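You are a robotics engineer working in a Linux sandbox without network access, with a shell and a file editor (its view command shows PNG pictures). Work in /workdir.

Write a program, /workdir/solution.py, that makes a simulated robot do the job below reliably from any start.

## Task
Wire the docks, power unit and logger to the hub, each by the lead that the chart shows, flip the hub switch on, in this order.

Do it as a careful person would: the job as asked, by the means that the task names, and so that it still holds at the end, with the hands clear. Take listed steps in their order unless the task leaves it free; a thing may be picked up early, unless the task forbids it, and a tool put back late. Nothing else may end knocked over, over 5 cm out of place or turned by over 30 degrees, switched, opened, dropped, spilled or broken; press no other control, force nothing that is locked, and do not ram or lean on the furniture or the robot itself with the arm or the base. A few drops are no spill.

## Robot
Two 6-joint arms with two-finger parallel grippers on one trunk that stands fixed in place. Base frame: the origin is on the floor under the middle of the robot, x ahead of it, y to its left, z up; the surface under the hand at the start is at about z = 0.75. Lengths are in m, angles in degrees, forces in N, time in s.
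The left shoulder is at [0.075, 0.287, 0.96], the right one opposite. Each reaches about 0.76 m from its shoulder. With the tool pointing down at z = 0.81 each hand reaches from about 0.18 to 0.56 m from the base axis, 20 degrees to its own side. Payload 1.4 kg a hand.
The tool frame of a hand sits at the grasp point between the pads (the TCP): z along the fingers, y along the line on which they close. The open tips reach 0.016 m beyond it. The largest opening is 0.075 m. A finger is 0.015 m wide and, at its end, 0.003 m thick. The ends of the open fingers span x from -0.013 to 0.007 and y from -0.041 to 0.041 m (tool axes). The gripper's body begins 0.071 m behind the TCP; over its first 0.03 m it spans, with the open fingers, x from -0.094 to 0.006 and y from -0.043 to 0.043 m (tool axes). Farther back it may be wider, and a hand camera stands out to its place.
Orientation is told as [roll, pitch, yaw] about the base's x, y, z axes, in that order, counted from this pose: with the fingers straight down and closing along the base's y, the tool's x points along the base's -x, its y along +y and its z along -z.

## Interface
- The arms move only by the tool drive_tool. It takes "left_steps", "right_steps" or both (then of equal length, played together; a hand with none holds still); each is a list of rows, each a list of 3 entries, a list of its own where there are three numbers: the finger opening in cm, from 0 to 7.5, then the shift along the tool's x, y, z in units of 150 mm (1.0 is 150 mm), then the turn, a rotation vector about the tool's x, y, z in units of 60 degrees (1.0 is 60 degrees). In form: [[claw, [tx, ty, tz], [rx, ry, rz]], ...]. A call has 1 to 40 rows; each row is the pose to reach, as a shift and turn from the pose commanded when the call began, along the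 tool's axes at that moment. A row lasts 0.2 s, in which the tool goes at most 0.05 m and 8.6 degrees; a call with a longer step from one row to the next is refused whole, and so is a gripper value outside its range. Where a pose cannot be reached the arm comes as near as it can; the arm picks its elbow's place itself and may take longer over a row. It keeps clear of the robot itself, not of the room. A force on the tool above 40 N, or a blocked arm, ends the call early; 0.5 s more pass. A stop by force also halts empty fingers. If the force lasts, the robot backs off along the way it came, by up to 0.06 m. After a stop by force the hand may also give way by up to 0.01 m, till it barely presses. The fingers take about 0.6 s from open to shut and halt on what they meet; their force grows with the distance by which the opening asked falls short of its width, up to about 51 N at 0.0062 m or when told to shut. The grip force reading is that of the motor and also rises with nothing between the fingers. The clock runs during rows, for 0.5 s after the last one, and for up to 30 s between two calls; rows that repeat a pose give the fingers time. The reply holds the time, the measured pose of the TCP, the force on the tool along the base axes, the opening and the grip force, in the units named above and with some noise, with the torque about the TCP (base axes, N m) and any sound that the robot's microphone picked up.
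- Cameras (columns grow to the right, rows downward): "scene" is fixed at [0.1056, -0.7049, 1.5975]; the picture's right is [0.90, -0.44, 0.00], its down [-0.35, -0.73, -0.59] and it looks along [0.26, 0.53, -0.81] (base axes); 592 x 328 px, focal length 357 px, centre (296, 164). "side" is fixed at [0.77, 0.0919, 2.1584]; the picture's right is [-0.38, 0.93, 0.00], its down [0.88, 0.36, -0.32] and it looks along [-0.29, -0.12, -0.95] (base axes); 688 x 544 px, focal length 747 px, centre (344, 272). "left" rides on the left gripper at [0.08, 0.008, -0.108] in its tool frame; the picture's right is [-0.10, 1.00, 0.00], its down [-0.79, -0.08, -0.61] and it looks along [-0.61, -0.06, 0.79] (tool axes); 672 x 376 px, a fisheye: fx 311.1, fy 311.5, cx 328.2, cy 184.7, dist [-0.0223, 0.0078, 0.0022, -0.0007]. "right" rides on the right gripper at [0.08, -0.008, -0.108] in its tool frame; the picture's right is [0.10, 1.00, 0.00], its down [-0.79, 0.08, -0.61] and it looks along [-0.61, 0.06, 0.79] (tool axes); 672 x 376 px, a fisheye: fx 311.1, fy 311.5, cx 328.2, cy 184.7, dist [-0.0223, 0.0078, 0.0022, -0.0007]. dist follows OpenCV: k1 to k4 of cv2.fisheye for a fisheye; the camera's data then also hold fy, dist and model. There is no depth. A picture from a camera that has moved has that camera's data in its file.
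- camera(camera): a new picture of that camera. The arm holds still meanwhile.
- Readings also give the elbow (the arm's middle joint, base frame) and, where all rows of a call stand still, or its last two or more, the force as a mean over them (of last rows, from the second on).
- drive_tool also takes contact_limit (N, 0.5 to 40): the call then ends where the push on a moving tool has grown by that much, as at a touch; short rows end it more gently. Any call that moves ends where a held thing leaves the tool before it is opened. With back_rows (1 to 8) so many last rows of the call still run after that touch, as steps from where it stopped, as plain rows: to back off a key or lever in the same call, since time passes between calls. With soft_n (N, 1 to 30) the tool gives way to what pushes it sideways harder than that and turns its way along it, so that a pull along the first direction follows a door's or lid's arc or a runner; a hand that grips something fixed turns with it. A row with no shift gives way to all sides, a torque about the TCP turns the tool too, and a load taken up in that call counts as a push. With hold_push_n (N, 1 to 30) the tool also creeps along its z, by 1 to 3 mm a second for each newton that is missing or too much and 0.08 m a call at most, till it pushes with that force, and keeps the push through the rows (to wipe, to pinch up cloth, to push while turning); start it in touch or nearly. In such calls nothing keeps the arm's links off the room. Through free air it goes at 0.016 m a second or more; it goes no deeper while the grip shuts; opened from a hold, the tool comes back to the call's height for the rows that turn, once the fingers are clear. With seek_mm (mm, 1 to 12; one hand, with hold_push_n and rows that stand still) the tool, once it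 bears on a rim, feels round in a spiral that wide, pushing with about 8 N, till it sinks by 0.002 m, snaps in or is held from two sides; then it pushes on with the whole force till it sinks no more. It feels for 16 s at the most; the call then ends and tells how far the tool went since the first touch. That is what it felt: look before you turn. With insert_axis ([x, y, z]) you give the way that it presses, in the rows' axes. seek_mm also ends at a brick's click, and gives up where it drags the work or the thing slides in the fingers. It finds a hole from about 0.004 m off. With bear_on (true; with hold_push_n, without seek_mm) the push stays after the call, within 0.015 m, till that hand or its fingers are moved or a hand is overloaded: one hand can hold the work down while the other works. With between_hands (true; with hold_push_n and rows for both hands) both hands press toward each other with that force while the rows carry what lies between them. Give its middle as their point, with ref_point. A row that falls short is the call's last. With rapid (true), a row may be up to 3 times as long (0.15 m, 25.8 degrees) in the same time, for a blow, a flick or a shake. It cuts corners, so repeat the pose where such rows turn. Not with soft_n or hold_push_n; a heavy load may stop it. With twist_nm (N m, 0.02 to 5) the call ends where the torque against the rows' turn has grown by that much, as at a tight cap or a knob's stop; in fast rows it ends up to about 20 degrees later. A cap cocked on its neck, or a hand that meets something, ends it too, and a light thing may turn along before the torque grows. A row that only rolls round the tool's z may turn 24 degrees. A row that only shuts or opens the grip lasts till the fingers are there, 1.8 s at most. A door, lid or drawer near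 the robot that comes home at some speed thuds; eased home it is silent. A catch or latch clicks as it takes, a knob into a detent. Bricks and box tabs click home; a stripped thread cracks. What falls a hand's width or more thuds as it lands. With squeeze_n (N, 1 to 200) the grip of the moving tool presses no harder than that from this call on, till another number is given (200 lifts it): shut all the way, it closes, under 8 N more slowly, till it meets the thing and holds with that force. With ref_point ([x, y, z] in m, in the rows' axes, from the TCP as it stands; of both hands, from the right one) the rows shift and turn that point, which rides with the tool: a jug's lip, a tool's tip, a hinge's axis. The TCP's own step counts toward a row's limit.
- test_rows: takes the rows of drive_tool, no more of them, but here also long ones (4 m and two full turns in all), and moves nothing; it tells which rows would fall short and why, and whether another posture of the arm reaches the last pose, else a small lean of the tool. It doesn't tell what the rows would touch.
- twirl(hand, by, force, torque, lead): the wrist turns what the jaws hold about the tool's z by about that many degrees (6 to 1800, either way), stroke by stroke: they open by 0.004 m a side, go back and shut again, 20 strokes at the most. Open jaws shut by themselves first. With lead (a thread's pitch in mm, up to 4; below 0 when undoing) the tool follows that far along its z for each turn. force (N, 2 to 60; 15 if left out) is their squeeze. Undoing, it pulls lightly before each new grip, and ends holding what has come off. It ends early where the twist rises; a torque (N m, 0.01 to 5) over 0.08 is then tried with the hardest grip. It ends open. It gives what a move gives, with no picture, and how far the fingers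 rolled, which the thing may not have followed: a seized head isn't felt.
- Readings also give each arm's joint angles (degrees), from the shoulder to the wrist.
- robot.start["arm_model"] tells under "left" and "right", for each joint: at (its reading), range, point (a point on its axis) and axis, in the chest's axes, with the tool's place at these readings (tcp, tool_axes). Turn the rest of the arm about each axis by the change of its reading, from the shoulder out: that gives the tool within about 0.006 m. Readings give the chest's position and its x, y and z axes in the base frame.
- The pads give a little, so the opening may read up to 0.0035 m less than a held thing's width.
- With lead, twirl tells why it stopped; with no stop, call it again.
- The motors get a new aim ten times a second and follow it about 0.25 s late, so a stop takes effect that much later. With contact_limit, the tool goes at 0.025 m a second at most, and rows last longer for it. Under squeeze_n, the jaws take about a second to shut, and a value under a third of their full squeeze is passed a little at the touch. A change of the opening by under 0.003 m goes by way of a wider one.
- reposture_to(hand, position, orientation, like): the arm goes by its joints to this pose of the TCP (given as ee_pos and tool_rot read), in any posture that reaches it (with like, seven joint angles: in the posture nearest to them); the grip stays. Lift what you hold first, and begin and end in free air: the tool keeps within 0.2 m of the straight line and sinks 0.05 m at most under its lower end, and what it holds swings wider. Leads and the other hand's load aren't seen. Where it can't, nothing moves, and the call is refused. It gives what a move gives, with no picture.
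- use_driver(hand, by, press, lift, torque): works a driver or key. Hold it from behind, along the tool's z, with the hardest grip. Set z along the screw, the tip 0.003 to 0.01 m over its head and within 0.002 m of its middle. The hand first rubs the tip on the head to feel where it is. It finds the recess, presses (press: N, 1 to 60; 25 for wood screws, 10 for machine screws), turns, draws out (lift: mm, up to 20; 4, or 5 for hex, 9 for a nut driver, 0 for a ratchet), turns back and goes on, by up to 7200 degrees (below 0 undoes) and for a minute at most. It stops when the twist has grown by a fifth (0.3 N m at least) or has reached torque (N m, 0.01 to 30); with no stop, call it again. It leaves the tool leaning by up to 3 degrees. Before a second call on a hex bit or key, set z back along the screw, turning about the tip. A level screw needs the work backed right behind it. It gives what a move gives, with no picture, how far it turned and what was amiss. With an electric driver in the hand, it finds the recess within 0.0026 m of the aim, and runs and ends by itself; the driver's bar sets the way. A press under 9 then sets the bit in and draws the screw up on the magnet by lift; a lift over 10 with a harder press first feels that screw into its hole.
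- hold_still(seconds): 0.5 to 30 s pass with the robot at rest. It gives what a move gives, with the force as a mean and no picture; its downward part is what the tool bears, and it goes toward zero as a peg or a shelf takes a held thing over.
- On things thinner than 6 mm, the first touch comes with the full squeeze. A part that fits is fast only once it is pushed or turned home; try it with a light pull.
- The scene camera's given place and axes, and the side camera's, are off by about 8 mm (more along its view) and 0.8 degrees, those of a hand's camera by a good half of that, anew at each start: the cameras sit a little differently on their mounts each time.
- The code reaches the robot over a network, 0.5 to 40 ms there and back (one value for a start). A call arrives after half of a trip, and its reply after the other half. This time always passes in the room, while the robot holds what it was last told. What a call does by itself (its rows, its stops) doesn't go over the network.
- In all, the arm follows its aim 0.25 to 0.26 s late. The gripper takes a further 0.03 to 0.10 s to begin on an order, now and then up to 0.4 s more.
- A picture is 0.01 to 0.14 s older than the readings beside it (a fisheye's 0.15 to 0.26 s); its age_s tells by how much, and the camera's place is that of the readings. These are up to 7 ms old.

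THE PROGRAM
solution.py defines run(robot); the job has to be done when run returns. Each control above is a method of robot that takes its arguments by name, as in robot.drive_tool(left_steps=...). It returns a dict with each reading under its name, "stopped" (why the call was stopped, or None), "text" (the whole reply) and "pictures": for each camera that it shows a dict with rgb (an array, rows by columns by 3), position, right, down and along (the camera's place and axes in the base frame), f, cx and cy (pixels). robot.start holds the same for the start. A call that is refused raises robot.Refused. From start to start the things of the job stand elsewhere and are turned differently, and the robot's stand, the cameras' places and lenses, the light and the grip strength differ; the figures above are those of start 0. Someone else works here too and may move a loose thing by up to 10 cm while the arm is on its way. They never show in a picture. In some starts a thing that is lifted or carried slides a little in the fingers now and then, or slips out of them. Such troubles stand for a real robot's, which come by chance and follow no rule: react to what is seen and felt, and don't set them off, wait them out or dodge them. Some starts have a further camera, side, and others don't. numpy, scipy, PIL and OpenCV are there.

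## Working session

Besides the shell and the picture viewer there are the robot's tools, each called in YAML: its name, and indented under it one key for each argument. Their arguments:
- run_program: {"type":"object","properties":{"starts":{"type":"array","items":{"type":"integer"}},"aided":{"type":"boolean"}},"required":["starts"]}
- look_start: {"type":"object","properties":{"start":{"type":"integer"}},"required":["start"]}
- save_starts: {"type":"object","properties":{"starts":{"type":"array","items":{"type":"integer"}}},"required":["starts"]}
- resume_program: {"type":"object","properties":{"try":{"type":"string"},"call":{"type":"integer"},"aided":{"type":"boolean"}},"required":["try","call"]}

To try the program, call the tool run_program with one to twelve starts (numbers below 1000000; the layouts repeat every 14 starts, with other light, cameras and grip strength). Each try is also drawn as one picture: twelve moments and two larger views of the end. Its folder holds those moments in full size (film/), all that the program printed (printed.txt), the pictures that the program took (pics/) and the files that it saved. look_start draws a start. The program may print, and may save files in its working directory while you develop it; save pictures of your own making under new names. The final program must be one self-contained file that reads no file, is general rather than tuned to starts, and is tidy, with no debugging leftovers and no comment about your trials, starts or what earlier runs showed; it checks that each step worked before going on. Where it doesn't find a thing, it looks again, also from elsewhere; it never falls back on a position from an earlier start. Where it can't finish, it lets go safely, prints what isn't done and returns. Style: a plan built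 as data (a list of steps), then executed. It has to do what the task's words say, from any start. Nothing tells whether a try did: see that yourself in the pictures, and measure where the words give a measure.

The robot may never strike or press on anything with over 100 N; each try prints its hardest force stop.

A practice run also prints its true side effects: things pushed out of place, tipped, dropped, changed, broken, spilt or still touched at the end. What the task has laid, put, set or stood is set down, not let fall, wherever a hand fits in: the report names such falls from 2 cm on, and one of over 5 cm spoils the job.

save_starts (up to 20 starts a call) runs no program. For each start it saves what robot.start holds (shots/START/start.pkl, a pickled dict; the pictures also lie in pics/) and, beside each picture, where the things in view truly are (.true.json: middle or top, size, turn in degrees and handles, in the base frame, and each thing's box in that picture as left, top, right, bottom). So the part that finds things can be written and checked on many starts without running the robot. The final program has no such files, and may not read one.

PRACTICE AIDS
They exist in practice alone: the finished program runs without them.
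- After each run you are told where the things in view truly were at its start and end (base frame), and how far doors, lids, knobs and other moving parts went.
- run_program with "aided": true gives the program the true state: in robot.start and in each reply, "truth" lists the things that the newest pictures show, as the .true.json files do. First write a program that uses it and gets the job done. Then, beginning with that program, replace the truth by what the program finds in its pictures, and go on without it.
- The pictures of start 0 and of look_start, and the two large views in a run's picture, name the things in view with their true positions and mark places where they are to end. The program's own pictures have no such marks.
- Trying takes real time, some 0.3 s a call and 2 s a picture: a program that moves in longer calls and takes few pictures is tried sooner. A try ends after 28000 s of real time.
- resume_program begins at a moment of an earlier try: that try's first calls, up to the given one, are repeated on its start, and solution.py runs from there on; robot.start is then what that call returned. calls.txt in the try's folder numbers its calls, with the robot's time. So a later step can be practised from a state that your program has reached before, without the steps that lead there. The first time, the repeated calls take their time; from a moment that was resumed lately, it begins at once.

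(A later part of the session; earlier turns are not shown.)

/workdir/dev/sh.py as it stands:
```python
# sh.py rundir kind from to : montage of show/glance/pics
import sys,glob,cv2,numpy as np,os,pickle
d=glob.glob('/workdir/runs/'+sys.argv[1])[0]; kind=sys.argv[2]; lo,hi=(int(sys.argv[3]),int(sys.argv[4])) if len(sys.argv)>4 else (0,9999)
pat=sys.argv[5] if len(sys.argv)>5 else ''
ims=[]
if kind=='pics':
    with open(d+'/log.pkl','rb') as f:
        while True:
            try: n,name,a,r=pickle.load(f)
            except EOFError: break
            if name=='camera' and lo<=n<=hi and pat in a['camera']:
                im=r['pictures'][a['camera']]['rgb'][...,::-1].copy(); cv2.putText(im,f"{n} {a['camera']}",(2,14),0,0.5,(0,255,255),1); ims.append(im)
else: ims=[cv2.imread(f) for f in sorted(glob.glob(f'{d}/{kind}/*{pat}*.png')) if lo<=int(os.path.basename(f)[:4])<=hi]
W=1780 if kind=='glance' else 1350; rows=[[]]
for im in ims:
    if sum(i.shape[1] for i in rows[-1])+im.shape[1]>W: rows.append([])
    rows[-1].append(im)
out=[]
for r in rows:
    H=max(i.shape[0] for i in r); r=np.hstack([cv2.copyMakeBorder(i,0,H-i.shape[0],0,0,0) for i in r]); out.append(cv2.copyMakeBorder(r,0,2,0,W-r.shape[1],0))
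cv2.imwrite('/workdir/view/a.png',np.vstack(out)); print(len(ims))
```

```bash
cd /workdir; grep -v -e travel runs/024_start5/notes.txt | tail -n +20 | cut -c1-250
```

```text
[41 89s] ===== 1 plug_in yellow USB-A 2
[43 93s] search yellow [-160.    0.    0.] (50, 0.78) [(77, [-192.9, -43.8, 7.6]), (60, [-193.8, -53.4, 4.3]), (6, [-202.7, -119.5, 4.5])]
[45 98s] inspect USB-A [-191.3  -44.9    5.6] yaw -8.9 dip -0.9 roll -2.1 [239, 230, 175, 221, 220, 166] [[0.84, 0.63], [0.82, 0.61]] (79, 0.9)
[45 99s] plan right 1 5.6 start 0.7 seat 0.4 4 ('right', ((-90), (3), (-1.0)), ((45), (0), (-23.0)), (0.0), (1.9), (0.6))
[47 104s] pregrasp [-190.9  -44.5    5.3] yaw -9.1 dip -0.9 roll -2.2 [0.97 0.63] grip slant 90.0 [-0.1  2.5 -1. ] 31.0
[48 106s] right settle [-0.2  0.4 -0.5] [0. 0. 0. 0. 0. 0.]
[49 108s] right settle [-1.4 -0.7 -0.8] [ 0.07 -0.08 -0.07 -0.03  0.18  0.04]
[50 110s] at grasp [ 0.7  0.8 -0.5]mm [ 0.2 -0.2 -0. ]deg
[51 111s] gap 14.9
[52 113s] plan right 1 5.6 start 0.6 seat 0.4 2 ('right', ((0), 0, (-13.0)), ((45), (0), (-23.0)), (0.0), (2.0), (0.6))
[56 130s] measure right 14.9 [-2.   0.3  3.8] [-0.1 -3.2  0.6] slant 93.0 [304, 309, 308] [[1.0, 0.61], [0.05, 0.39]] [(86, 0.92), (0, 0.0)] [-0.1  0.5  0.1] [0. 0. 0.]
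[56 131s] handover [inf 5.  3.6 3.2 3.5 4.3 4.8 inf inf inf inf inf inf inf inf inf inf inf] 4
[57 135s] left settle [-0.6  0.7 -0.4] [0. 0. 0. 0. 0. 0.]
[59 140s] left settle [ 0.3 -0.6  1.9] [ 0.1  0.9 -0.6] [ 0.    0.1  -0.   -0.13 -0.12 -0.03]
[61 142s] taken 8.3 [ 0.5 -0.1  1.7]mm [-0.3  0.2  0.4]deg
[63 145s] plan left 0 1.2 start 0.8 seat 0.4 0
[65 161s] left settle [-0.8 -0.4 -2. ] [-0.07 -0.17  0.    0.03 -0.03 -0.05]
[65 161s] watch -2.4
[69 174s] measure left 7.9 [-1.   0.1 -2.6] [ 0.6  4.6 -0.4] slant 50.0 [40, 40, 41] [[-0.34, 0.44], [-0.16, 0.77]] [(36, 0.3), (38, 0.88)] [0. 0. 0.] [ 0.3 -0.6 -0.8]
[73 192s] left settle [-0.2 -1.3  2.2] [ 0.2  1.4 -1.9] [ 0.1  0.7 -0.4] [ 1.5 -1.3  2.4] [ 0.04 -0.2   0.27 -0.11  0.11  0.1 ]
[74 196s] press [ 0.2 -1.1 -5.9] False [-3.2, 3.4, 6.3]
[75 197s]    robot: heard: snap
[75 197s] home 10 [ -0.9  -1.6 -10.9] True [-0.4, 0.9, 8.1]
[81 207s] ===== 2 plug_in yellow USB-C yellow dock
[82 215s]    robot: the left forearm leant on something, up to 9 N
[84 219s] search yellow [-140. -200.    0.] (82, 0.9) [(22, [53.2, 99.9, 4.0]), (17, [-59.1, -157.5, 4.0])]
[86 225s] inspect USB-A [15.2  9.2 73.2] yaw 13.0 dip -30.9 roll -29.2 [-76, 56, 39, -61, 51, 46] [[0.39, 0.5]] (39, 0.87)
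[88 230s] inspect USB-C [13.2 10.9 79.4] yaw 75.6 dip 19.7 roll -43.3 [-15, 18, -33, -11, 32, -13] [[0.26, 0.51], [-0.67, 0.45]] (63, 0.62)
[90 236s] inspect USB-A [16.8 14.2 40.9] yaw 92.8 dip -28.3 roll -53.8 [-7, 29, 19, -33, 27, 20] [[1.63, 0.5], [0.22, 0.47]] (85, 0.92)
[92 241s] search yellow [-160. -200.    0.] (111, 0.93) [(51, [9.6, -194.6, 4.3]), (34, [130.6, -11.3, 3.9]), (29, [80.4, -97.9, 4.3])]
[94 249s] inspect USB-C [   5.7 -194.8    8.5] yaw 141.2 dip 3.2 roll 20.5 [173, 173, 118, 181, 184, 123] [[0.59, 0.57], [0.84, 0.59]] (40, 0.62)
[94 249s] FAILED    ~~~~~~~~~~~~~~~~~^^^^^^^^^^^^
  File "solution.py", line 1565, in plug_in
    self.pick(load)
    ~~~~~~~~~^^^^^^
  File "solution.py", line 1390, in pick
    move = self.planner.plan(load, pose, pictures=pictures)
  File "solution.py", line 1218, in plan
    starts = {hand: self.picks(arm, load, pose, pictures) for hand, arm in arms.items()}
                    ~~~~~~~~~~^^^^^^^^^^^^^^^^^^^^^^^^^^^
  File "solution.py", line 1154, in picks
    costs = costs + (0.015 - plays) / 0.008 + weakness(plug, pose.inv() @ tools) + self.hold_cost_near(arm, tools, openings)
                                              ~~~~~~~~^^^^^^^^^^^^^^^^^^^^^^^^^^
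  File "solution.py", line 1051, in weakness
    share = covered.reshape(covered.shape[:-1] + (2, -1)).mean(-1).min(-1)
            ~~~~~~~~~~~~~~~^^^^^^^^^^^^^^^^^^^^^^^^^^^^^^
ValueError: cannot reshape array of size 0 into shape (0,2,newaxis)

[96 258s] ===== 3 plug_in green USB-A 3
[98 263s] search green [-160.    0.    0.] (65, 0.93) [(71, [-169.5, 90.7, 4.4]), (1, [-169.6, 136.2, 12.1]), (-1, [-171.5, 187.1, 11.4])]
[100 269s] inspect USB-A [-169.1   88.     5. ] yaw -177.3 dip -1.1 roll 1.4 [221, 221, 143, 202, 203, 146] [[0.73, 0.59], [0.77, 0.62]] (90, 0.86)
[100 270s] plan right 0 3.9 start 2.6 seat 1.3 0
[102 276s] pregrasp [-169.5   87.4    5. ] yaw -177.7 dip -0.8 roll 1.1 [0.76 0.6 ] grip slant 59.0 [ -1.1   5.4 -16.7] 31.8
[103 278s] right settle [-1.  -0.9 -0.6] [0. 0. 0. 0. 0. 0.]
[104 280s] right settle [-0.3 -0.4 -0.4] [0. 0. 0. 0. 0. 0.]
[105 282s] right settle [-0.6 -0.1  0.4] [0. 0. 0. 0. 0. 0.]
[105 282s] at grasp [-0.6 -0.1  0.4]mm [-0.1  0.  -0. ]deg
[106 283s] gap 14.9
[107 286s] plan right 0 1.7 start 0.3 seat 1.4 0
[109 297s] right settle [ 0.5 -0.5 -0.2] [0. 0. 0. 0. 0. 0.]
[109 297s] watch -2.7
[113 308s] measure right 14.9 [5.  0.3 0.4] [-1.6 -8.1 -0.2] slant 50.0 [124, 128, 128] [[0.27, 0.62], [1.45, 0.45]] [(36, 0.71), (76, 0.68)] [-0.3 -0.2 -0.4] [ 1.8 -0.4 -1.6]
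[114 316s] right settle [ 0.2 -0.  -0. ] [0. 0. 0. 0. 0. 0.]
[116 321s] measure right 14.9 [-1.9 -0.2 -1.1] [ 1.9 -2.5  0.7] slant 48.0 [103, 104, 104] [[0.1, 0.7], [1.44, 0.45]] [(60, 0.83), (83, 0.66)] [ 0.  -0.6 -0.2] [ 0.7 -0.8 -0.4]
[117 327s] right settle [-0.1  0.1 -0.5] [0. 0. 0. 0. 0. 0.]
[118 331s] press [-0.2  1.2 -4.3] False [0.8, -1.0, 7.5]
[119 333s] home 10 [-0.7 -0.2 -7.5] False [-1.3, -0.3, 9.2]
[120 335s]    robot: heard: snap
[120 335s] home 14 [ -1.   -1.7 -12. ] True [1.2, -0.1, 11.6]
[126 346s] ===== 4 plug_in green USB-C green dock
[129 359s] search green [-140.  200.    0.] (9, 0.9) [(175, [-104.5, 110.7, 106.6]), (28, [-141.6, 178.1, 4.5]), (3, [-117.9, 116.2, 4.1])]
[131 364s] inspect USB-C [-100.5   68.8    4. ] yaw -165.0 dip -0.4 roll -0.3 [-46, 7, -2, -18, 13, 11] [[-0.26, 0.49]] (33, 0.82)
[133 372s] inspect USB-C [-98.7  87.5  32.6] yaw 11.6 dip 20.3 roll 27.1 [-81, -45, -74, -68, -21, -40] [[-0.47, 0.45], [-0.07, 0.52]] (105, 0.86)
[135 378s] inspect USB-C [-102.8   93.7   32.1] yaw 15.5 dip 14.9 roll 28.8 [-38, -38, -66, -14, -10, -34] [[-0.52, 0.47], [0.04, 0.52]] (127, 0.88)
[135 379s] plan left 1 5.2 start 1.1 seat 0.1 2 ('left', ((123), (1), (1.0)), ((45), (0), (-25.0)), (0.0), (1.2), (0.8))
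[138 390s] pregrasp [-105.8   93.5   33.9] yaw 10.9 dip 14.8 roll 27.4 [-0.34  0.48] grip slant 123.0 [ 0.1 -0.1  1. ] 28.1
[139 392s] left settle [-0.  -0.8  0.2] [0. 0. 0. 0. 0. 0.]
[140 394s] left settle [ 1.1 -0.2  1.3] [ 0.03  0.01  0.21 -0.26 -0.    0.16]
[141 395s] left settle [ 0.2 -0.2  0.3] [ 0.03  0.01  0.21 -0.26 -0.    0.16]
[141 395s] at grasp [ 0.2 -0.2  0.3]mm [-0.1  0.1  0.2]deg
[142 397s] gap 1.7
[142 397s] TROUBLE the fingers are 1.7 mm apart, which is no side of the plug
[147 406s] search green [-140.  200.    0.] (84, 0.71) [(31, [-138.2, 179.4, 4.3]), (18, [-96.3, 71.0, 3.9]), (14, [38.0, -82.1, 4.0])]
[149 412s] inspect USB-C [-134.8  178.7   16.4] yaw 9.7 dip -3.3 roll -20.3 [100, 117, 77, 120, 132, 81] [[-0.0, 0.51], [0.69, 0.58]] (5, 0.5)
[149 413s] plan left 1 5.5 start 0.7 seat 0.1 6 ('left', ((123), (1), (-1.0)), ((45), (0), (-27.0)), (0.0), (1.6), (1.2))
[151 421s] pregrasp [-136.2  177.6   15.7] yaw 9.7 dip -3.5 roll -15.4 [-0.4   0.43] grip slant 123.0 [ 0. -0. -1.] 28.2
[152 423s] left settle [ 0.2  0.4 -0.3] [0. 0. 0. 0. 0. 0.]
[153 424s] left settle [ 0.3 -0.6  0.7] [0. 0. 0. 0. 0. 0.]
[154 426s] left settle [ 0.5 -0.5  0.6] [0. 0. 0. 0. 0. 0.]
[154 426s] at grasp [ 0.5 -0.5  0.6]mm [-0.1  0.  -0.2]deg
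[155 428s] gap 0.0
[155 428s] TROUBLE the fingers are 0.0 mm apart, which is no side of the plug
[160 435s] search green [-140.  200.    0.] (94, 0.73) [(46, [-131.9, 183.6, 4.2]), (25, [46.5, -80.7, 4.2]), (17, [-94.5, 84.4, 4.0])]
[162 441s] inspect USB-C [-127.   181.6   16.2] yaw 7.4 dip -12.0 roll -39.2 [80, 101, 72, 101, 110, 86] [[0.13, 0.52], [0.67, 0.55]] (11, 0.65)
[162 443s] plan left 1 6.1 start 1.8 seat 0.1 8 ('left', ((123), (1), (3.0)), ((45), (0), (-23.0)), (0.0), (1.7), (0.6))
[164 449s] pregrasp [-128.7  181.1   14.7] yaw 6.3 dip -15.1 roll -39.2 [-0.45  0.42] grip slant 121.0 [0.7 0.6 3. ] 29.8
[165 452s] left settle [-0.4  0.4 -0.3] [0. 0. 0. 0. 0. 0.]
[166 454s] left settle [-0.  -1.1  0.5] [0. 0. 0. 0. 0. 0.]
[167 455s] left settle [ 0.9 -1.3  0.6] [ 0.03 -0.03  0.07  0.15  0.11 -0.01]
[167 455s] at grasp [ 0.9 -1.2  0.6]mm [-0.3 -0.1 -0. ]deg
[168 456s] gap 0.0
[168 456s] TROUBLE the fingers are 0.0 mm apart, which is no side of the plug
[173 465s] search green [-140.  200.    0.] (70, 0.69) [(30, [-131.1, 179.5, 4.2]), (16, [48.5, -84.9, 4.2]), (14, [-95.2, 78.6, 4.2])]
[175 471s] inspect USB-C [-127.1  180.    13.9] yaw 0.5 dip -9.0 roll -22.3 [85, 97, 70, 107, 117, 75] [[0.01, 0.47], [0.66, 0.58]] (17, 0.94)
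[175 472s] plan left 1 5.4 start 0.9 seat 0.1 2 ('left', ((123), (1), (1.0)), ((45), (0), (-25.0)), (0.0), (1.6), (0.8))
[177 478s] pregrasp [-128.7  180.6   11.5] yaw 2.9 dip -7.7 roll -22.8 [-0.27  0.38] grip slant 123.0 [-0.3  0.7  1.1] 28.1
[178 480s] left settle [-0.2 -1.  -0.8] [0. 0. 0. 0. 0. 0.]
[179 482s] left settle [-0.5  0.3 -0.2] [0. 0. 0. 0. 0. 0.]
[180 484s] left settle [-0.9 -0.7  0. ] [-0.12  0.01  0.05 -0.18  0.01  0.06]
[180 484s] at grasp [-0.9 -0.7  0.1]mm [ 0.1  0.1 -0.3]deg
[181 486s] gap 0.0
[181 486s] TROUBLE the fingers are 0.0 mm apart, which is no side of the plug
[184 490s] FAILED the green plug did not get into the socket green dock
```

```bash
cd /workdir; python3 dev/sh.py 024_start5 show
```

```text
24
```

View /workdir/view/a.png

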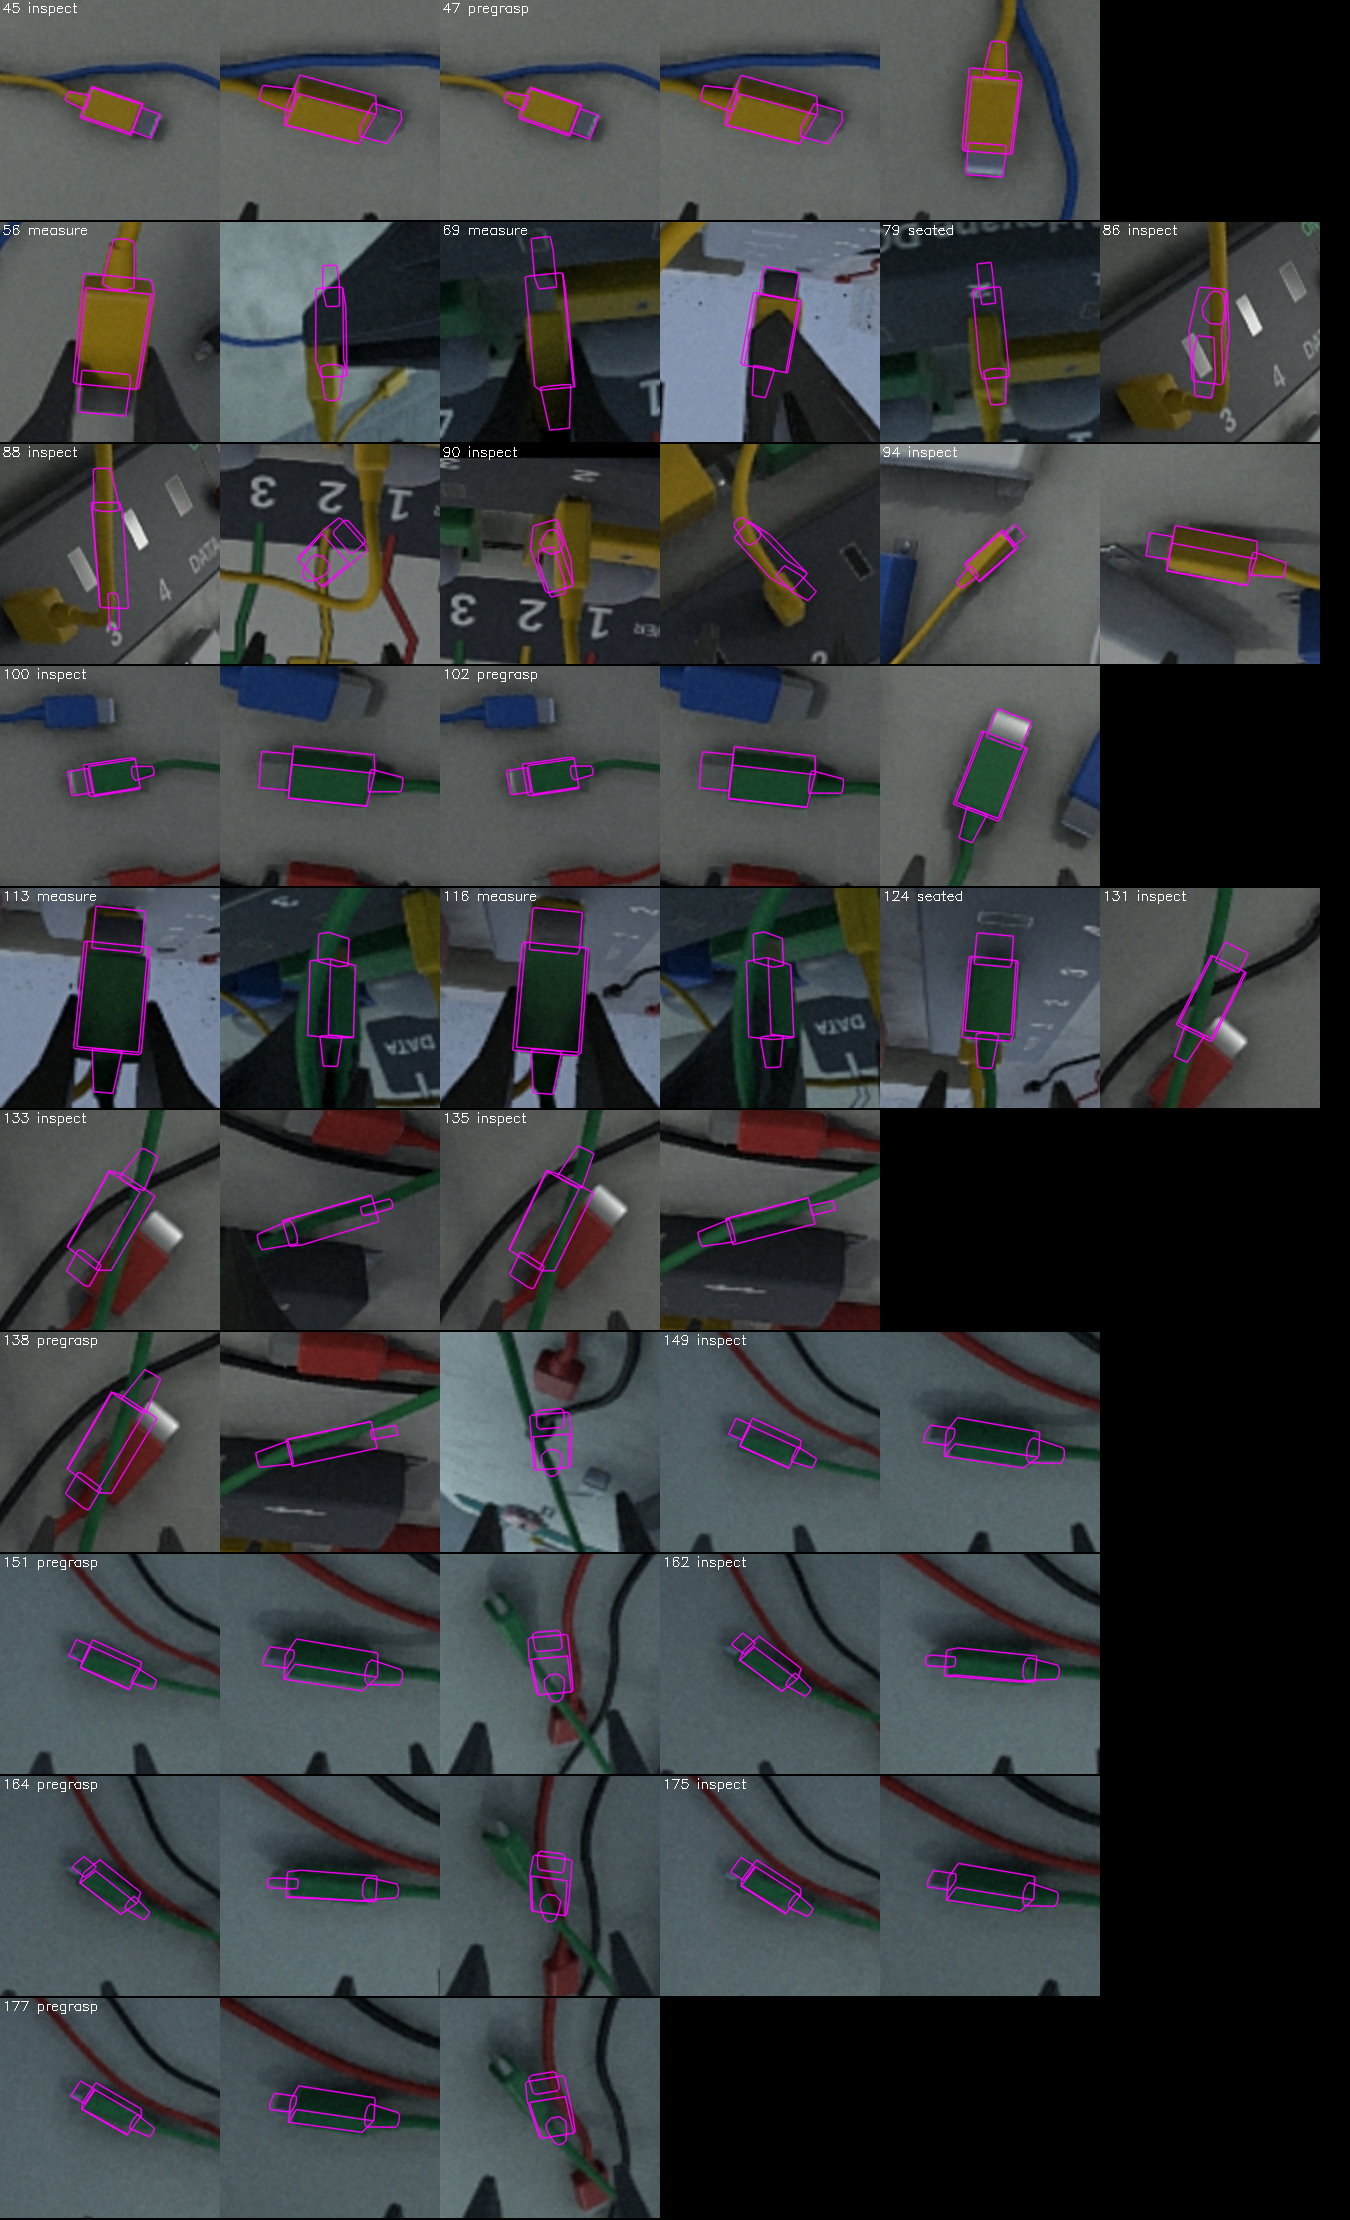

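```bash
cd /workdir; python3 dev/sh.py 024_start5 glance; grep -v -e travel -e settle runs/024_start3/notes.txt | tail -n +20 | cut -c1-215 | grep -v -e 'at grasp' -e watch
```

```text
11
[41 84s] ===== 1 plug_in yellow USB-A 2
[43 88s] search yellow [-160.    0.    0.] (66, 0.9) [(119, [-231.1, -31.3, 99.8]), (115, [-259.4, -29.2, 4.7]), (36, [-234.6, -355.4, 4.3])]
[45 92s] inspect USB-A [-251.2  -18.6    9.1] yaw 2.0 dip -6.4 roll 10.0 [60, 180, 114, 46, 148, 107] [[0.91, 0.65]] (0, 0.0)
[47 98s] inspect USB-A [-251.8  -19.3    8.7] yaw 2.9 dip -2.5 roll -31.0 [332, 334, 207, 298, 290, 207] [[0.91, 0.61], [0.9, 0.62]] (38, 0.88)
[47 100s] plan left 1 8.6 start 3.6 seat 0.1 14 ('left', ((123), (1), (-3.0)), ((45), (0), (-27.0)), (0.0), (1.7), (1.3))
[48 105s] plan left 1 8.1 start 2.4 seat 0.2 10 ('left', ((90), (1), (3.0)), ((35), (3), (-27.0)), (0.0), (1.5), (1.9))
[49 107s] plan left 1 8.6 start 2.9 seat 0.2 13 ('left', ((90), (1), (3.0)), ((35), (3), (-27.0)), (0.0), (1.5), (1.9))
[50 109s] plan left 1 8.3 start 2.6 seat 0.2 11 ('left', ((90), (1), (3.0)), ((35), (3), (-27.0)), (0.0), (1.5), (1.9))
[51 111s] plan left 1 8.3 start 2.6 seat 0.2 12 ('left', ((90), (1), (3.0)), ((35), (3), (-27.0)), (0.0), (1.5), (1.9))
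[55 120s] pregrasp [-254.1  -21.1    9.2] yaw 3.3 dip -1.0 roll -25.6 [0.78 0.55] grip slant 90.0 [-2.5  3.5  3.2] 32.4
[59 125s] gap 15.3
[60 127s] plan left 1 6.1 start 1.0 seat 0.2 7 ('left', ((0), 0, (-13.0)), ((35), (3), (-25.0)), (0.0), (1.5), (1.4))
[64 144s] measure left 14.9 [-0.5  0.   2.7] [ 2.1  0.5 -0.2] slant 91.0 [250, 251, 252] [[0.66, 0.6], [0.95, 0.53]] [(0, 0.0), (33, 0.92)] [0. 0. 0.] [-0.2  0.1  0.2]
[64 144s] handover [inf 4.7 3.6 3.1 2.9 3.  4.3 inf inf inf inf inf inf inf inf inf inf inf] 3
[70 164s] taken 15.5 [0.4 0.6 0.4]mm [ 0.5 -0.  -0.2]deg
[72 169s] plan right 0 1.4 start 1.2 seat 0.2 0
[78 187s] measure right 15.1 [ 3.   0.3 -1.2] [ 0.7 13.  -1.8] slant 48.0 [290, 300, 300] [[1.01, 0.66], [-0.61, 0.56]] [(49, 0.82), (52, 0.6)] [-0.3 -0.3 -0.7] [ 0.8 -0.5  0.2]
[81 196s] measure right 15.1 [-2.2 -0.1  1.3] [-1.3 -9.1  1.7] slant 39.0 [290, 291, 291] [[0.85, 0.71], [-0.46, 0.6]] [(54, 0.79), (55, 0.63)] [-0.  -0.  -0.4] [ 0.5 -0.2  0.1]
[84 205s] measure right 14.9 [ 1.9  0.  -0.5] [  0.7 -10.3  -1. ] slant 29.0 [301, 304, 304] [[0.89, 0.63], [-0.45, 0.63]] [(52, 0.83), (55, 0.63)] [-0.4 -0.2 -0.3] [ 0.4 -0.1  0.2]
[89 228s] press [-0.1  0.4 -4.6] False [0.8, -0.1, 6.9]
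[90 230s] home 10 [-0.9 -0.3 -8.1] False [-0.6, -0.4, 9.6]
[91 232s]    robot: heard: snap
[91 232s] home 14 [ -1.1  -1.3 -12.7] True [0.8, -0.2, 12.3]
[97 240s] ===== 2 plug_in yellow USB-C yellow dock
[100 250s] search yellow [-140. -200.    0.] (84, 0.9) [(60, [-177.4, -134.0, 5.9]), (19, [45.9, 114.9, 4.1]), (15, [-12.8, 74.7, 34.3])]
[102 257s] inspect USB-C [-176.  -136.7    5.6] yaw 158.8 dip 2.3 roll 1.3 [197, 197, 134, 225, 227, 163] [[0.77, 0.61], [0.85, 0.64]] (58, 0.87)
[102 259s] plan right 1 7.6 start 2.2 seat 0.1 7 ('right', ((123), (1), (-3.0)), ((45), (2), (-27.0)), (0.6), (1.5), (1.2))
[104 265s] pregrasp [-175.8 -136.2    6. ] yaw 159.0 dip 1.5 roll 1.1 [0.35 0.56] grip slant 123.0 [ 0.3  6.5 -3.3] 28.3
[108 276s] gap 12.2
[109 279s] plan right 1 6.4 start 1.1 seat 0.1 3 ('right', ((0), 0, (-13.0)), ((45), (2), (-27.0)), (0.5), (1.5), (1.2))
[113 290s] measure right 11.9 [-5.  -0.3 -0. ] [ 2.1 -6.8  1.9] slant 116.0 [107, 110, 112] [[0.25, 0.6], [0.77, 0.58]] [(99, 0.77), (64, 0.65)] [ 0.2 -0.3  0.5] [-0.1 -0.6  0.1]
[113 290s] handover [inf 3.8 2.8 2.9 3.1 inf inf inf inf inf inf inf inf inf inf inf inf inf] 2
[119 312s] taken 6.7 [ 0.7  0.4 -0.4]mm [ 0.  -0.1  0.4]deg
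[121 316s] plan left 0 1.3 start 1.2 seat 0.1 0
[127 342s] measure left 6.7 [ 6.4 -1.3  5.5] [ 2.4 -0.7 -0. ] slant 44.0 [118, 144, 144] [[0.67, 0.57], [1.06, 0.66]] [(46, 0.51), (52, 0.78)] [-0.6 -0.7 -0.1] [ 1.2 -0.1  0.8]
[132 367s] press [-2.5  1.1 -4.7] False [2.3, -1.8, 6.1]
[133 369s] home 10 [-2.8  0.8 -7.7] False [-0.2, -0.2, 8.5]
[134 372s]    robot: heard: snap
[134 372s] home 14 [ -5.6   0.4 -12.5] True [-1.7, 0.8, 13.5]
[140 382s] ===== 3 plug_in green USB-A 3
[143 390s] search green [-160.    0.    0.] (72, 0.94) [(55, [-148.1, 123.2, 5.0]), (20, [-172.7, 441.7, 4.4])]
[144 391s]    robot: left hand out of reach, approached as far as the arm can: row 8 (row 8: the arm would meet the robot's body; short by 0.004 m and 2.0 degrees)
[144 391s] SHORT left hand out of reach, approached as far as the arm can: row 8 (row 8: the arm would meet the robot's body; short by 0.004 m and 2.0 degrees)
[144 391s] TROUBLE the left arm did not get there: out of reach
[148 398s] search green [-160.    0.    0.] (81, 0.92) [(49, [-148.9, 123.7, 4.5]), (20, [-172.1, 442.0, 4.5])]
[150 404s] inspect USB-A [-149.1  120.     5.2] yaw -164.2 dip 1.3 roll 1.0 [182, 184, 119, 172, 174, 122] [[0.51, 0.5], [0.65, 0.6]] (86, 0.86)
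[150 406s] plan right 1 7.0 start 1.7 seat 0.8 11 ('right', ((123), (1), (-3.0)), ((45), (2), (-27.0)), (0.0), (1.3), (1.3))
[153 417s] pregrasp [-150.   120.     5.1] yaw -165.1 dip 1.4 roll 0.9 [-0.05  0.52] grip slant 123.0 [ 0.1  6.7 -3.2] 30.9
[158 428s] gap 14.9
[159 432s] plan right 1 6.2 start 1.2 seat 0.8 3 ('right', ((0), 0, (-13.0)), ((45), (2), (-27.0)), (0.0), (1.0), (1.3))
[163 450s] measure right 14.8 [-2.8 -0.3 -0.3] [ 1.3  4.5 -0.4] slant 127.0 [15, 17, 17] [[-0.37, 0.64], [0.21, 0.51]] [(32, 0.68), (45, 0.64)] [-0.6 -0.2  0.3] [ 0.1 -0.1  0. ]
[163 451s] handover [inf 4.3 3.  2.5 2.8 3.8 4.8 inf inf inf inf inf inf inf inf inf inf inf] 2
[169 470s] taken 7.9 [ 0.5  0.5 -0.9]mm [ 0.3 -0.2  0.2]deg
[171 475s] plan left 0 1.1 start 0.8 seat 0.3 0
[178 513s] measure left 7.7 [-1.5  0.  -1.2] [0.1 1.7 0.2] slant 47.0 [90, 91, 91] [[3.7, 0.52], [0.18, 0.74]] [(75, 0.56), (52, 0.87)] [-0.3 -0.3 -0.7] [-0.1 -0.3  0.4]
[183 536s] press [-0.9  0.6 -2.8] False [0.1, -1.5, 5.3]
[187 547s] measure left 7.7 [ 0.4 -0.3  0.9] [0.8 5.  2. ] slant 52.0 [91, 90, 91] [[1.75, 0.5], [0.18, 0.7]] [(76, 0.59), (50, 0.83)] [-0.5  0.1 -1. ] [-0.1 -0.3  0.4]
[190 559s] measure left 7.7 [0.7 0.1 0.2] [ 1.  -7.5 -1. ] slant 44.0 [99, 99, 99] [[0.79, 0.59], [0.23, 0.74]] [(70, 0.6), (51, 0.85)] [ 0.  -0.  -0.1] [-0.1 -0.2  0.3]
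[192 569s]    robot: left hand out of reach, approached as far as the arm can: row 6 (row 6: the arm would meet the other arm; short by 0.005 m and 1.0 degrees)
[192 569s] SHORT left hand out of reach, approached as far as the arm can: row 6 (row 6: the arm would meet the other arm; short by 0.005 m and 1.0 degrees)
[192 569s] TROUBLE the left arm did not get there: out of reach
[201 605s] search green [-135.6   45.     0. ] (26, 0.79) [(154, [-71.8, 50.4, 103.0]), (62, [-170.8, 72.3, 7.1]), (44, [-175.7, 64.2, 4.2])]
[203 609s] inspect USB-C [-40.   73.6  60.4] yaw -64.3 dip -11.3 roll 0.1 [11, 145, 148, 15, 162, 159] [[50.86, 0.34]] (29, 0.57)
[205 613s] inspect USB-C [-36.   86.6  12.2] yaw -41.7 dip -21.8 roll -3.7 [18, 24, 27, 16, 28, 28] [[0.77, 0.41]] (61, 0.75)
[207 617s] inspect USB-C [-33.9  85.9  12.2] yaw -39.6 dip -16.6 roll -4.2 [-20, -2, -2, 2, -2, -2] [[-0.16, 0.43]] (35, 0.71)
[209 623s] inspect USB-A [-168.2   74.6   12.3] yaw -31.8 dip 3.7 roll 53.2 [131, 80, 76, 115, 67, 76] [[0.64, 0.54], [0.66, 0.6]] (31, 0.78)
[209 624s] plan left 0 2.3 start 1.3 seat 1.0 0
[211 629s] pregrasp [-168.6   72.6   11.8] yaw -28.1 dip -1.1 roll 58.4 [0.64 0.57] grip slant 58.0 [  1.5   1.1 -23.1] 26.4
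[217 655s] gap 18.2
[217 655s] TROUBLE the fingers are 18.2 mm apart, which is no side of the plug
[223 665s] search green [-140. -200.    0.] (96, 0.93) [(37, [-169.9, 72.8, 4.5])]
[225 670s] inspect USB-C [-166.3   74.8    8.2] yaw -27.9 dip 2.7 roll 2.2 [93, 131, 96, 91, 141, 94] [[0.51, 0.6], [0.65, 0.51]] (42, 0.76)
[227 674s] search green [-160. -200.    0.] (98, 0.87) [(31, [-168.3, 45.7, 32.7])]
[229 679s] inspect USB-A [-167.3   72.5   14. ] yaw -26.1 dip -25.9 roll 50.4 [76, 99, 113, 88, 99, 111] [[0.22, 0.52], [0.57, 0.49]] (41, 0.69)
[229 681s] plan right 1 6.5 start 0.4 seat 0.3 10 ('right', ((-90), (2), (-5.0)), ((45), (3), (-27.0)), (0.7), (1.8), (1.3))
[231 687s] pregrasp [-167.2   74.6   13.3] yaw -25.0 dip -10.3 roll 57.7 [0.34 0.49] grip slant 90.0 [ 0.  0. -5.] 24.7
[236 698s] gap 7.7
[237 701s] plan right 1 6.0 start 0.2 seat 0.3 1 ('right', ((0), 0, (-13.0)), ((45), (3), (-27.0)), (0.7), (1.6), (1.3))
[239 711s]    robot: left hand out of reach, approached as far as the arm can: row 23 (row 23: the arm would meet the robot's body; short by 0.01 m and 2.0 degrees)
[239 711s] SHORT left hand out of reach, approached as far as the arm can: row 23 (row 23: the arm would meet the robot's body; short by 0.01 m and 2.0 degrees)
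[239 711s] TROUBLE the left arm did not get there: out of reach
[246 729s] FAILED the green plug did not get into the socket 3
[248 731s] ===== 4 plug_in green USB-C green dock
[250 735s] search green [-108.    25.6    0. ] (55, 0.8) [(109, [-37.9, 19.1, 112.3]), (77, [-35.6, -13.2, 38.9]), (73, [-48.6, -13.8, 51.6])]
[252 740s] inspect USB-A [-27.4  23.2 115. ] yaw 0.3 dip -6.5 roll -22.5 [-65, -2, -2, -52, -2, -2] [[0.0, 0.0]] (48, 0.86)
[254 745s] inspect USB-A [-50.2   1.  106. ] yaw 152.2 dip -23.7 roll 7.1 [-45, -2, -165, -45, -2, -134] [[0.0, 0.0]] (47, 0.68)
[256 748s] search green [-160.    0.    0.] (41, 0.95) [(48, [-108.3, 9.2, 4.2]), (32, [-8.7, 176.8, 4.1]), (19, [-11.3, 114.2, 31.4])]
[258 755s] inspect USB-C [-109.8   10.4   10. ] yaw 6.3 dip -4.0 roll -10.0 [130, 126, 76, 130, 128, 79] [[0.43, 0.55], [0.45, 0.57]] (102, 0.8)
[258 756s] plan left 1 5.5 start 0.8 seat 0.1 2 ('left', ((123), (1), (-1.0)), ((45), (0), (-27.0)), (0.0), (1.4), (1.2))
[261 764s] pregrasp [-110.2   11.2   11.3] yaw 4.7 dip -3.8 roll -9.7 [0.29 0.44] grip slant 123.0 [-0.4  2.3 -0.8] 28.1
[266 772s] gap 7.9
[267 776s] plan left 1 5.7 start 0.5 seat 0.1 5 ('left', ((0), 0, (-13.0)), ((45), (2), (-27.0)), (0.8), (1.2), (1.2))
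[271 789s] measure left 7.9 [-4.9  0.  -0.4] [0.1 3.3 0.4] slant 126.0 [79, 83, 83] [[-0.02, 0.48], [0.81, 0.49]] [(38, 0.53), (38, 0.9)] [ 0.2 -0.2 -0.1] [ 0.2  0.  -0.2]
[271 789s] handover [inf 3.5 2.6 3.  4.4 inf inf inf inf inf inf inf inf inf inf inf inf inf] 2
[275 799s] taken 7.7 [ 0.2 -0.7 -0.2]mm [ 0.  -0.3 -0.1]deg
[277 803s] plan right 0 1.3 start 1.2 seat 0.1 0
[283 831s] measure right 7.7 [-1.6  0.5  7.8] [ 0.2  2.9 -0.2] slant 48.0 [97, 106, 100] [[0.22, 0.66], [0.75, 0.49]] [(42, 0.47), (37, 0.69)] [0. 0. 0.] [-0.3  0.1  0.2]
[288 852s] press [ 0.1  0.2 -1.5] False [-1.7, -0.5, 6.9]
[292 860s] measure right 7.7 [-0.9 -0.1 -0.5] [ -0.8 -14.8   1.7] slant 33.0 [118, 121, 121] [[0.92, 0.63], [0.91, 0.6]] [(41, 0.51), (39, 0.72)] [-0.   0.  -0.1] [-0.3  0.1  0.4]
[295 870s] measure right 7.7 [ 1.4  0.  -1. ] [ 0.4  4.1 -1. ] slant 37.0 [113, 113, 113] [[1.05, 0.59], [0.69, 0.59]] [(65, 0.66), (34, 0.63)] [ 0.8  0.2 -0.2] [-0.2  0.1  0.4]
[300 889s] press [-0.8  1.1 -1.4] False [-2.9, -1.3, 7.8]
[304 898s] measure right 7.7 [-1.2 -0.  -0.8] [-0.5  4.6  0.6] slant 42.0 [111, 111, 111] [[1.29, 0.56], [0.9, 0.55]] [(51, 0.53), (32, 0.59)] [ 0.6  0.2 -0. ] [-0.   0.   0.5]
[307 910s] press [ 0.3 -0.3 -0.5] False [-4.6, -1.4, 7.1]
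[311 919s] measure right 7.7 [0.5 0.1 1. ] [ 1.5  1.6 -2.3] slant 43.0 [122, 122, 122] [[1.32, 0.6], [0.85, 0.59]] [(46, 0.49), (34, 0.63)] [0. 0. 0.] [ 0.  -0.   0.4]
[316 941s] press [ 0.4 -1.4 -1.6] False [-4.4, -0.9, 7.2]
[320 950s] measure right 7.7 [0.2 0.  0.4] [-0.6  5.7  0.8] slant 49.0 [126, 126, 126] [[0.77, 0.63], [0.87, 0.57]] [(50, 0.52), (33, 0.61)] [ 0.  -0.1 -0.2] [ 0.1 -0.   0.2]
[323 965s] press [-1.   0.3 -2.2] False [-3.1, -0.5, 6.5]
[327 976s] measure right 7.7 [-0.9  0.1  0.2] [ 1.  -2.  -1.1] slant 47.0 [110, 109, 109] [[0.73, 0.67], [0.66, 0.55]] [(47, 0.6), (39, 0.71)] [-1.  -0.3 -1.5] [0.1 0.1 0.4]
[332 999s] press [-0.5  1.4 -2.2] False [-4.4, -1.3, 8.2]
[336 1008s] measure right 7.7 [ 0.1 -0.1  0. ] [ -1.4 -11.9   2.4] slant 35.0 [103, 106, 106] [[0.68, 0.64], [0.91, 0.52]] [(47, 0.58), (36, 0.64)] [-0.3  0.3  0. ] [ 0.1 -0.   0.4]
[341 1034s] press [ 0.   0.6 -0. ] False [0.1, 0.8, 8.3]
[343 1041s] TROUBLE the green plug did not go into the socket green dock
[345 1044s] plan right 0 4.2 start 4.0 seat 0.2 0
[351 1062s] measure right 7.7 [ 1.7 -0.2 -3.7] [-0.   4.2 -1.3] slant 39.0 [102, 104, 104] [[1.12, 0.58], [0.93, 0.68]] [(64, 0.67), (23, 0.49)] [ 1.3  0.1 -0.2] [0. 0. 0.]
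[355 1080s] press [-0.1  0.7  0.2] False [-1.2, 0.1, 10.3]
[359 1091s] measure right 7.7 [-0.1  0.1  0. ] [ 0.4  3.6 -0. ] slant 43.0 [62, 58, 61] [[-0.06, 0.55], [0.91, 0.67]] [(58, 0.62), (27, 0.57)] [0.5 0.6 0. ] [ 0.  -0.1 -0.3]
[364 1115s] press [-0.5  0.4  0.4] False [-3.0, -1.3, 8.3]
[368 1124s] measure right 7.7 [-0.9  0.2  0.5] [-1.1  3.9 -0.5] slant 47.0 [69, 69, 70] [[1.72, 0.57], [0.76, 0.72]] [(45, 0.47), (32, 0.67)] [0. 0. 0.] [ 0.6  0.  -0.2]
[372 1144s] press [ 0.  -0.1  0.2] False [-1.2, 0.0, 9.6]
[376 1155s] measure right 7.7 [ 1.8 -0.2  1.5] [ 1.6  2.3 -1. ] slant 49.0 [79, 79, 79] [[0.73, 0.65], [0.65, 0.69]] [(40, 0.52), (31, 0.65)] [-0.4  0.  -0.2] [0.7 0.2 0. ]
[381 1179s] press [ 0.1 -0.3 -1.2] False [-1.1, 0.1, 7.0]
[385 1189s] measure right 7.7 [-0.2 -0.1 -1.3] [-0.4  4.9  0.4] slant 54.0 [93, 94, 93] [[-0.43, 0.71], [0.67, 0.61]] [(44, 0.58), (31, 0.65)] [ 0.2  0.2 -0.1] [ 0.5 -0.  -0. ]
[390 1210s] press [-1.4  0.1 -1.4] False [-5.4, -1.5, 9.2]
[394 1220s] measure right 7.7 [-0.4  0.   0.1] [-0.4  5.1  0.9] slant 59.0 [87, 87, 87] [[-0.46, 0.72], [0.84, 0.58]] [(36, 0.49), (30, 0.62)] [0. 0. 0.] [0.7 0.1 0.1]
[396 1228s] press [ 0.4 -0.5 -1.8] False [-4.0, -1.6, 8.0]
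[400 1237s] measure right 7.7 [-0.1  0.2 -0. ] [ 2.8  0.2 -1.5] slant 59.0 [102, 89, 89] [[-0.33, 0.73], [0.68, 0.56]] [(33, 0.55), (31, 0.65)] [0.5 0.4 0.5] [0.6 0.1 0.1]
[403 1249s] press [-0.1  1.8 -1.2] False [-3.6, -1.7, 9.1]
[407 1259s] measure right 7.7 [-0.6  0.   1.4] [ -2.3 -14.4  -0.9] slant 45.0 [93, 97, 98] [[-0.4, 0.7], [1.3, 0.63]] [(30, 0.52), (31, 0.65)] [0.5 0.4 0.9] [0.6 0.1 0.2]
[410 1273s] press [1.1 0.4 0.3] False [-2.1, -0.2, 11.1]
[412 1280s] TROUBLE the green plug did not go into the socket green dock
[421 1307s] search green [ -90.  -126.1    0. ] (89, 0.82) [(37, [-90.7, -116.0, 11.5]), (23, [-100.4, -115.6, 5.3]), (12, [-25.8, 168.5, 4.1])]
[424 1315s] inspect USB-A [ -92.6 -117.7    8. ] yaw -115.4 dip 2.2 roll 28.4 [141, 144, 84, 131, 132, 81] [[0.46, 0.54], [0.66, 0.6]] (25, 0.71)
[426 1320s] inspect USB-A [ -94.2 -117.3    4.9] yaw -115.0 dip 1.1 roll 29.6 [66, 136, 69, 75, 130, 79] [[0.47, 0.55], [0.66, 0.55]] (11, 0.15)
[429 1327s] search green [-160. -200.    0.] (98, 0.89) [(43, [-103.7, -134.1, 47.0]), (42, [-99.2, -124.9, 29.0]), (7, [-130.3, -83.5, 4.1])]
[431 1331s] inspect USB-A [ -92.2 -117.7   11. ] yaw -115.4 dip -0.2 roll 31.2 [177, 82, 144, 154, 90, 120] [[0.44, 0.6], [0.63, 0.56]] (78, 0.88)
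[433 1336s] inspect USB-A [ -93.2 -118.6    9.2] yaw -115.6 dip 6.8 roll -14.8 [149, 104, 152, 150, 100, 121] [[0.42, 0.55], [0.73, 0.48]] (42, 0.61)
[435 1340s] search green [-160.    0.    0.] (85, 0.9) [(23, [-20.8, 166.8, 4.2]), (8, [-47.0, 94.7, 30.0]), (1, [-123.7, -71.4, 4.0])]
[437 1345s] inspect USB-C [-24.5 163.9  14.2] yaw -25.4 dip 29.0 roll -44.4 [30, 113, 83, 37, 127, 70] [[0.31, 0.62], [0.45, 0.59]] (79, 0.66)
[437 1345s] plan left 0 6.9 start 6.1 seat 0.8 0
[440 1354s] pregrasp [-24.9 163.   14.9] yaw -22.2 dip 28.3 roll -47.9 [0.79 0.49] grip slant 58.0 [ -0.   0. -17.] 19.3
[445 1361s] gap 0.0
[445 1361s] TROUBLE the fingers are 0.0 mm apart, which is no side of the plug
[451 1370s] search green [-140. -200.    0.] (104, 0.9) [(46, [-90.0, -115.9, 4.1]), (21, [-32.4, 168.4, 4.1]), (9, [-130.1, -82.2, 4.2])]
[453 1375s] inspect USB-A [ -92.  -117.7    6.6] yaw -113.3 dip -2.7 roll -18.4 [198, 180, 105, 173, 163, 107] [[0.4, 0.55], [0.74, 0.58]] (34, 0.69)
[455 1381s] inspect USB-C [-30.8 172.3   5. ] yaw -19.7 dip 1.0 roll -1.5 [123, 119, 110, 129, 126, 108] [[0.06, 0.59], [0.72, 0.54]] (76, 0.6)
[455 1382s] plan left 1 5.5 start 0.6 seat 0.1 1 ('left', ((-90), (3), (-3.0)), ((45), (0), (-25.0)), (0.2), (1.8), (0.8))
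[458 1389s] pregrasp [-31.  173.5   4.7] yaw -18.4 dip 0.6 roll -0.6 [0.57 0.53] grip slant 90.0 [-0.1  3.3 -3.1] 27.8
[463 1395s] gap 13.5
[464 1397s] plan left 1 5.0 start 0.5 seat 0.1 1 ('left', ((0), 0, (-13.0)), ((45), (0), (-25.0)), (0.1), (1.5), (0.8))
[468 1408s] measure left 13.5 [ 1.4  0.3 -3.1] [ 1.3  4.1 -0.3] slant 86.0 [261, 263, 263] [[0.82, 0.62], [0.68, 0.67]] [(31, 0.86), (69, 0.7)] [ 0.1  0.1 -0.1] [ 0.5 -0.1  0.8]
[468 1409s] handover [inf 3.8 2.8 2.4 2.7 3.8 inf inf inf inf inf inf inf inf inf inf inf inf] 3
[475 1427s] taken 7.0 [ 0.4 -0.7 -1.1]mm [-0.   0.1 -0.1]deg
[477 1432s] plan right 0 0.9 start 0.8 seat 0.1 0
[483 1463s] measure right 6.8 [-2.9  0.3  1.1] [-1.8  0.1 -1.3] slant 45.0 [79, 81, 81] [[0.15, 0.63], [0.55, 0.7]] [(49, 0.54), (31, 0.65)] [ 0.1  0.3 -0.1] [-0.3 -0.  -0.1]
[488 1484s] press [-1.2 -0.1 -4.3] False [0.0, 0.3, 7.7]
[489 1486s] home 10 [-2.1  0.5 -6.8] False [0.1, -1.0, 8.6]
[490 1488s]    robot: heard: snap
[490 1488s] home 14 [ -3.5  -1.1 -12.5] True [-1.9, -0.8, 12.2]
```

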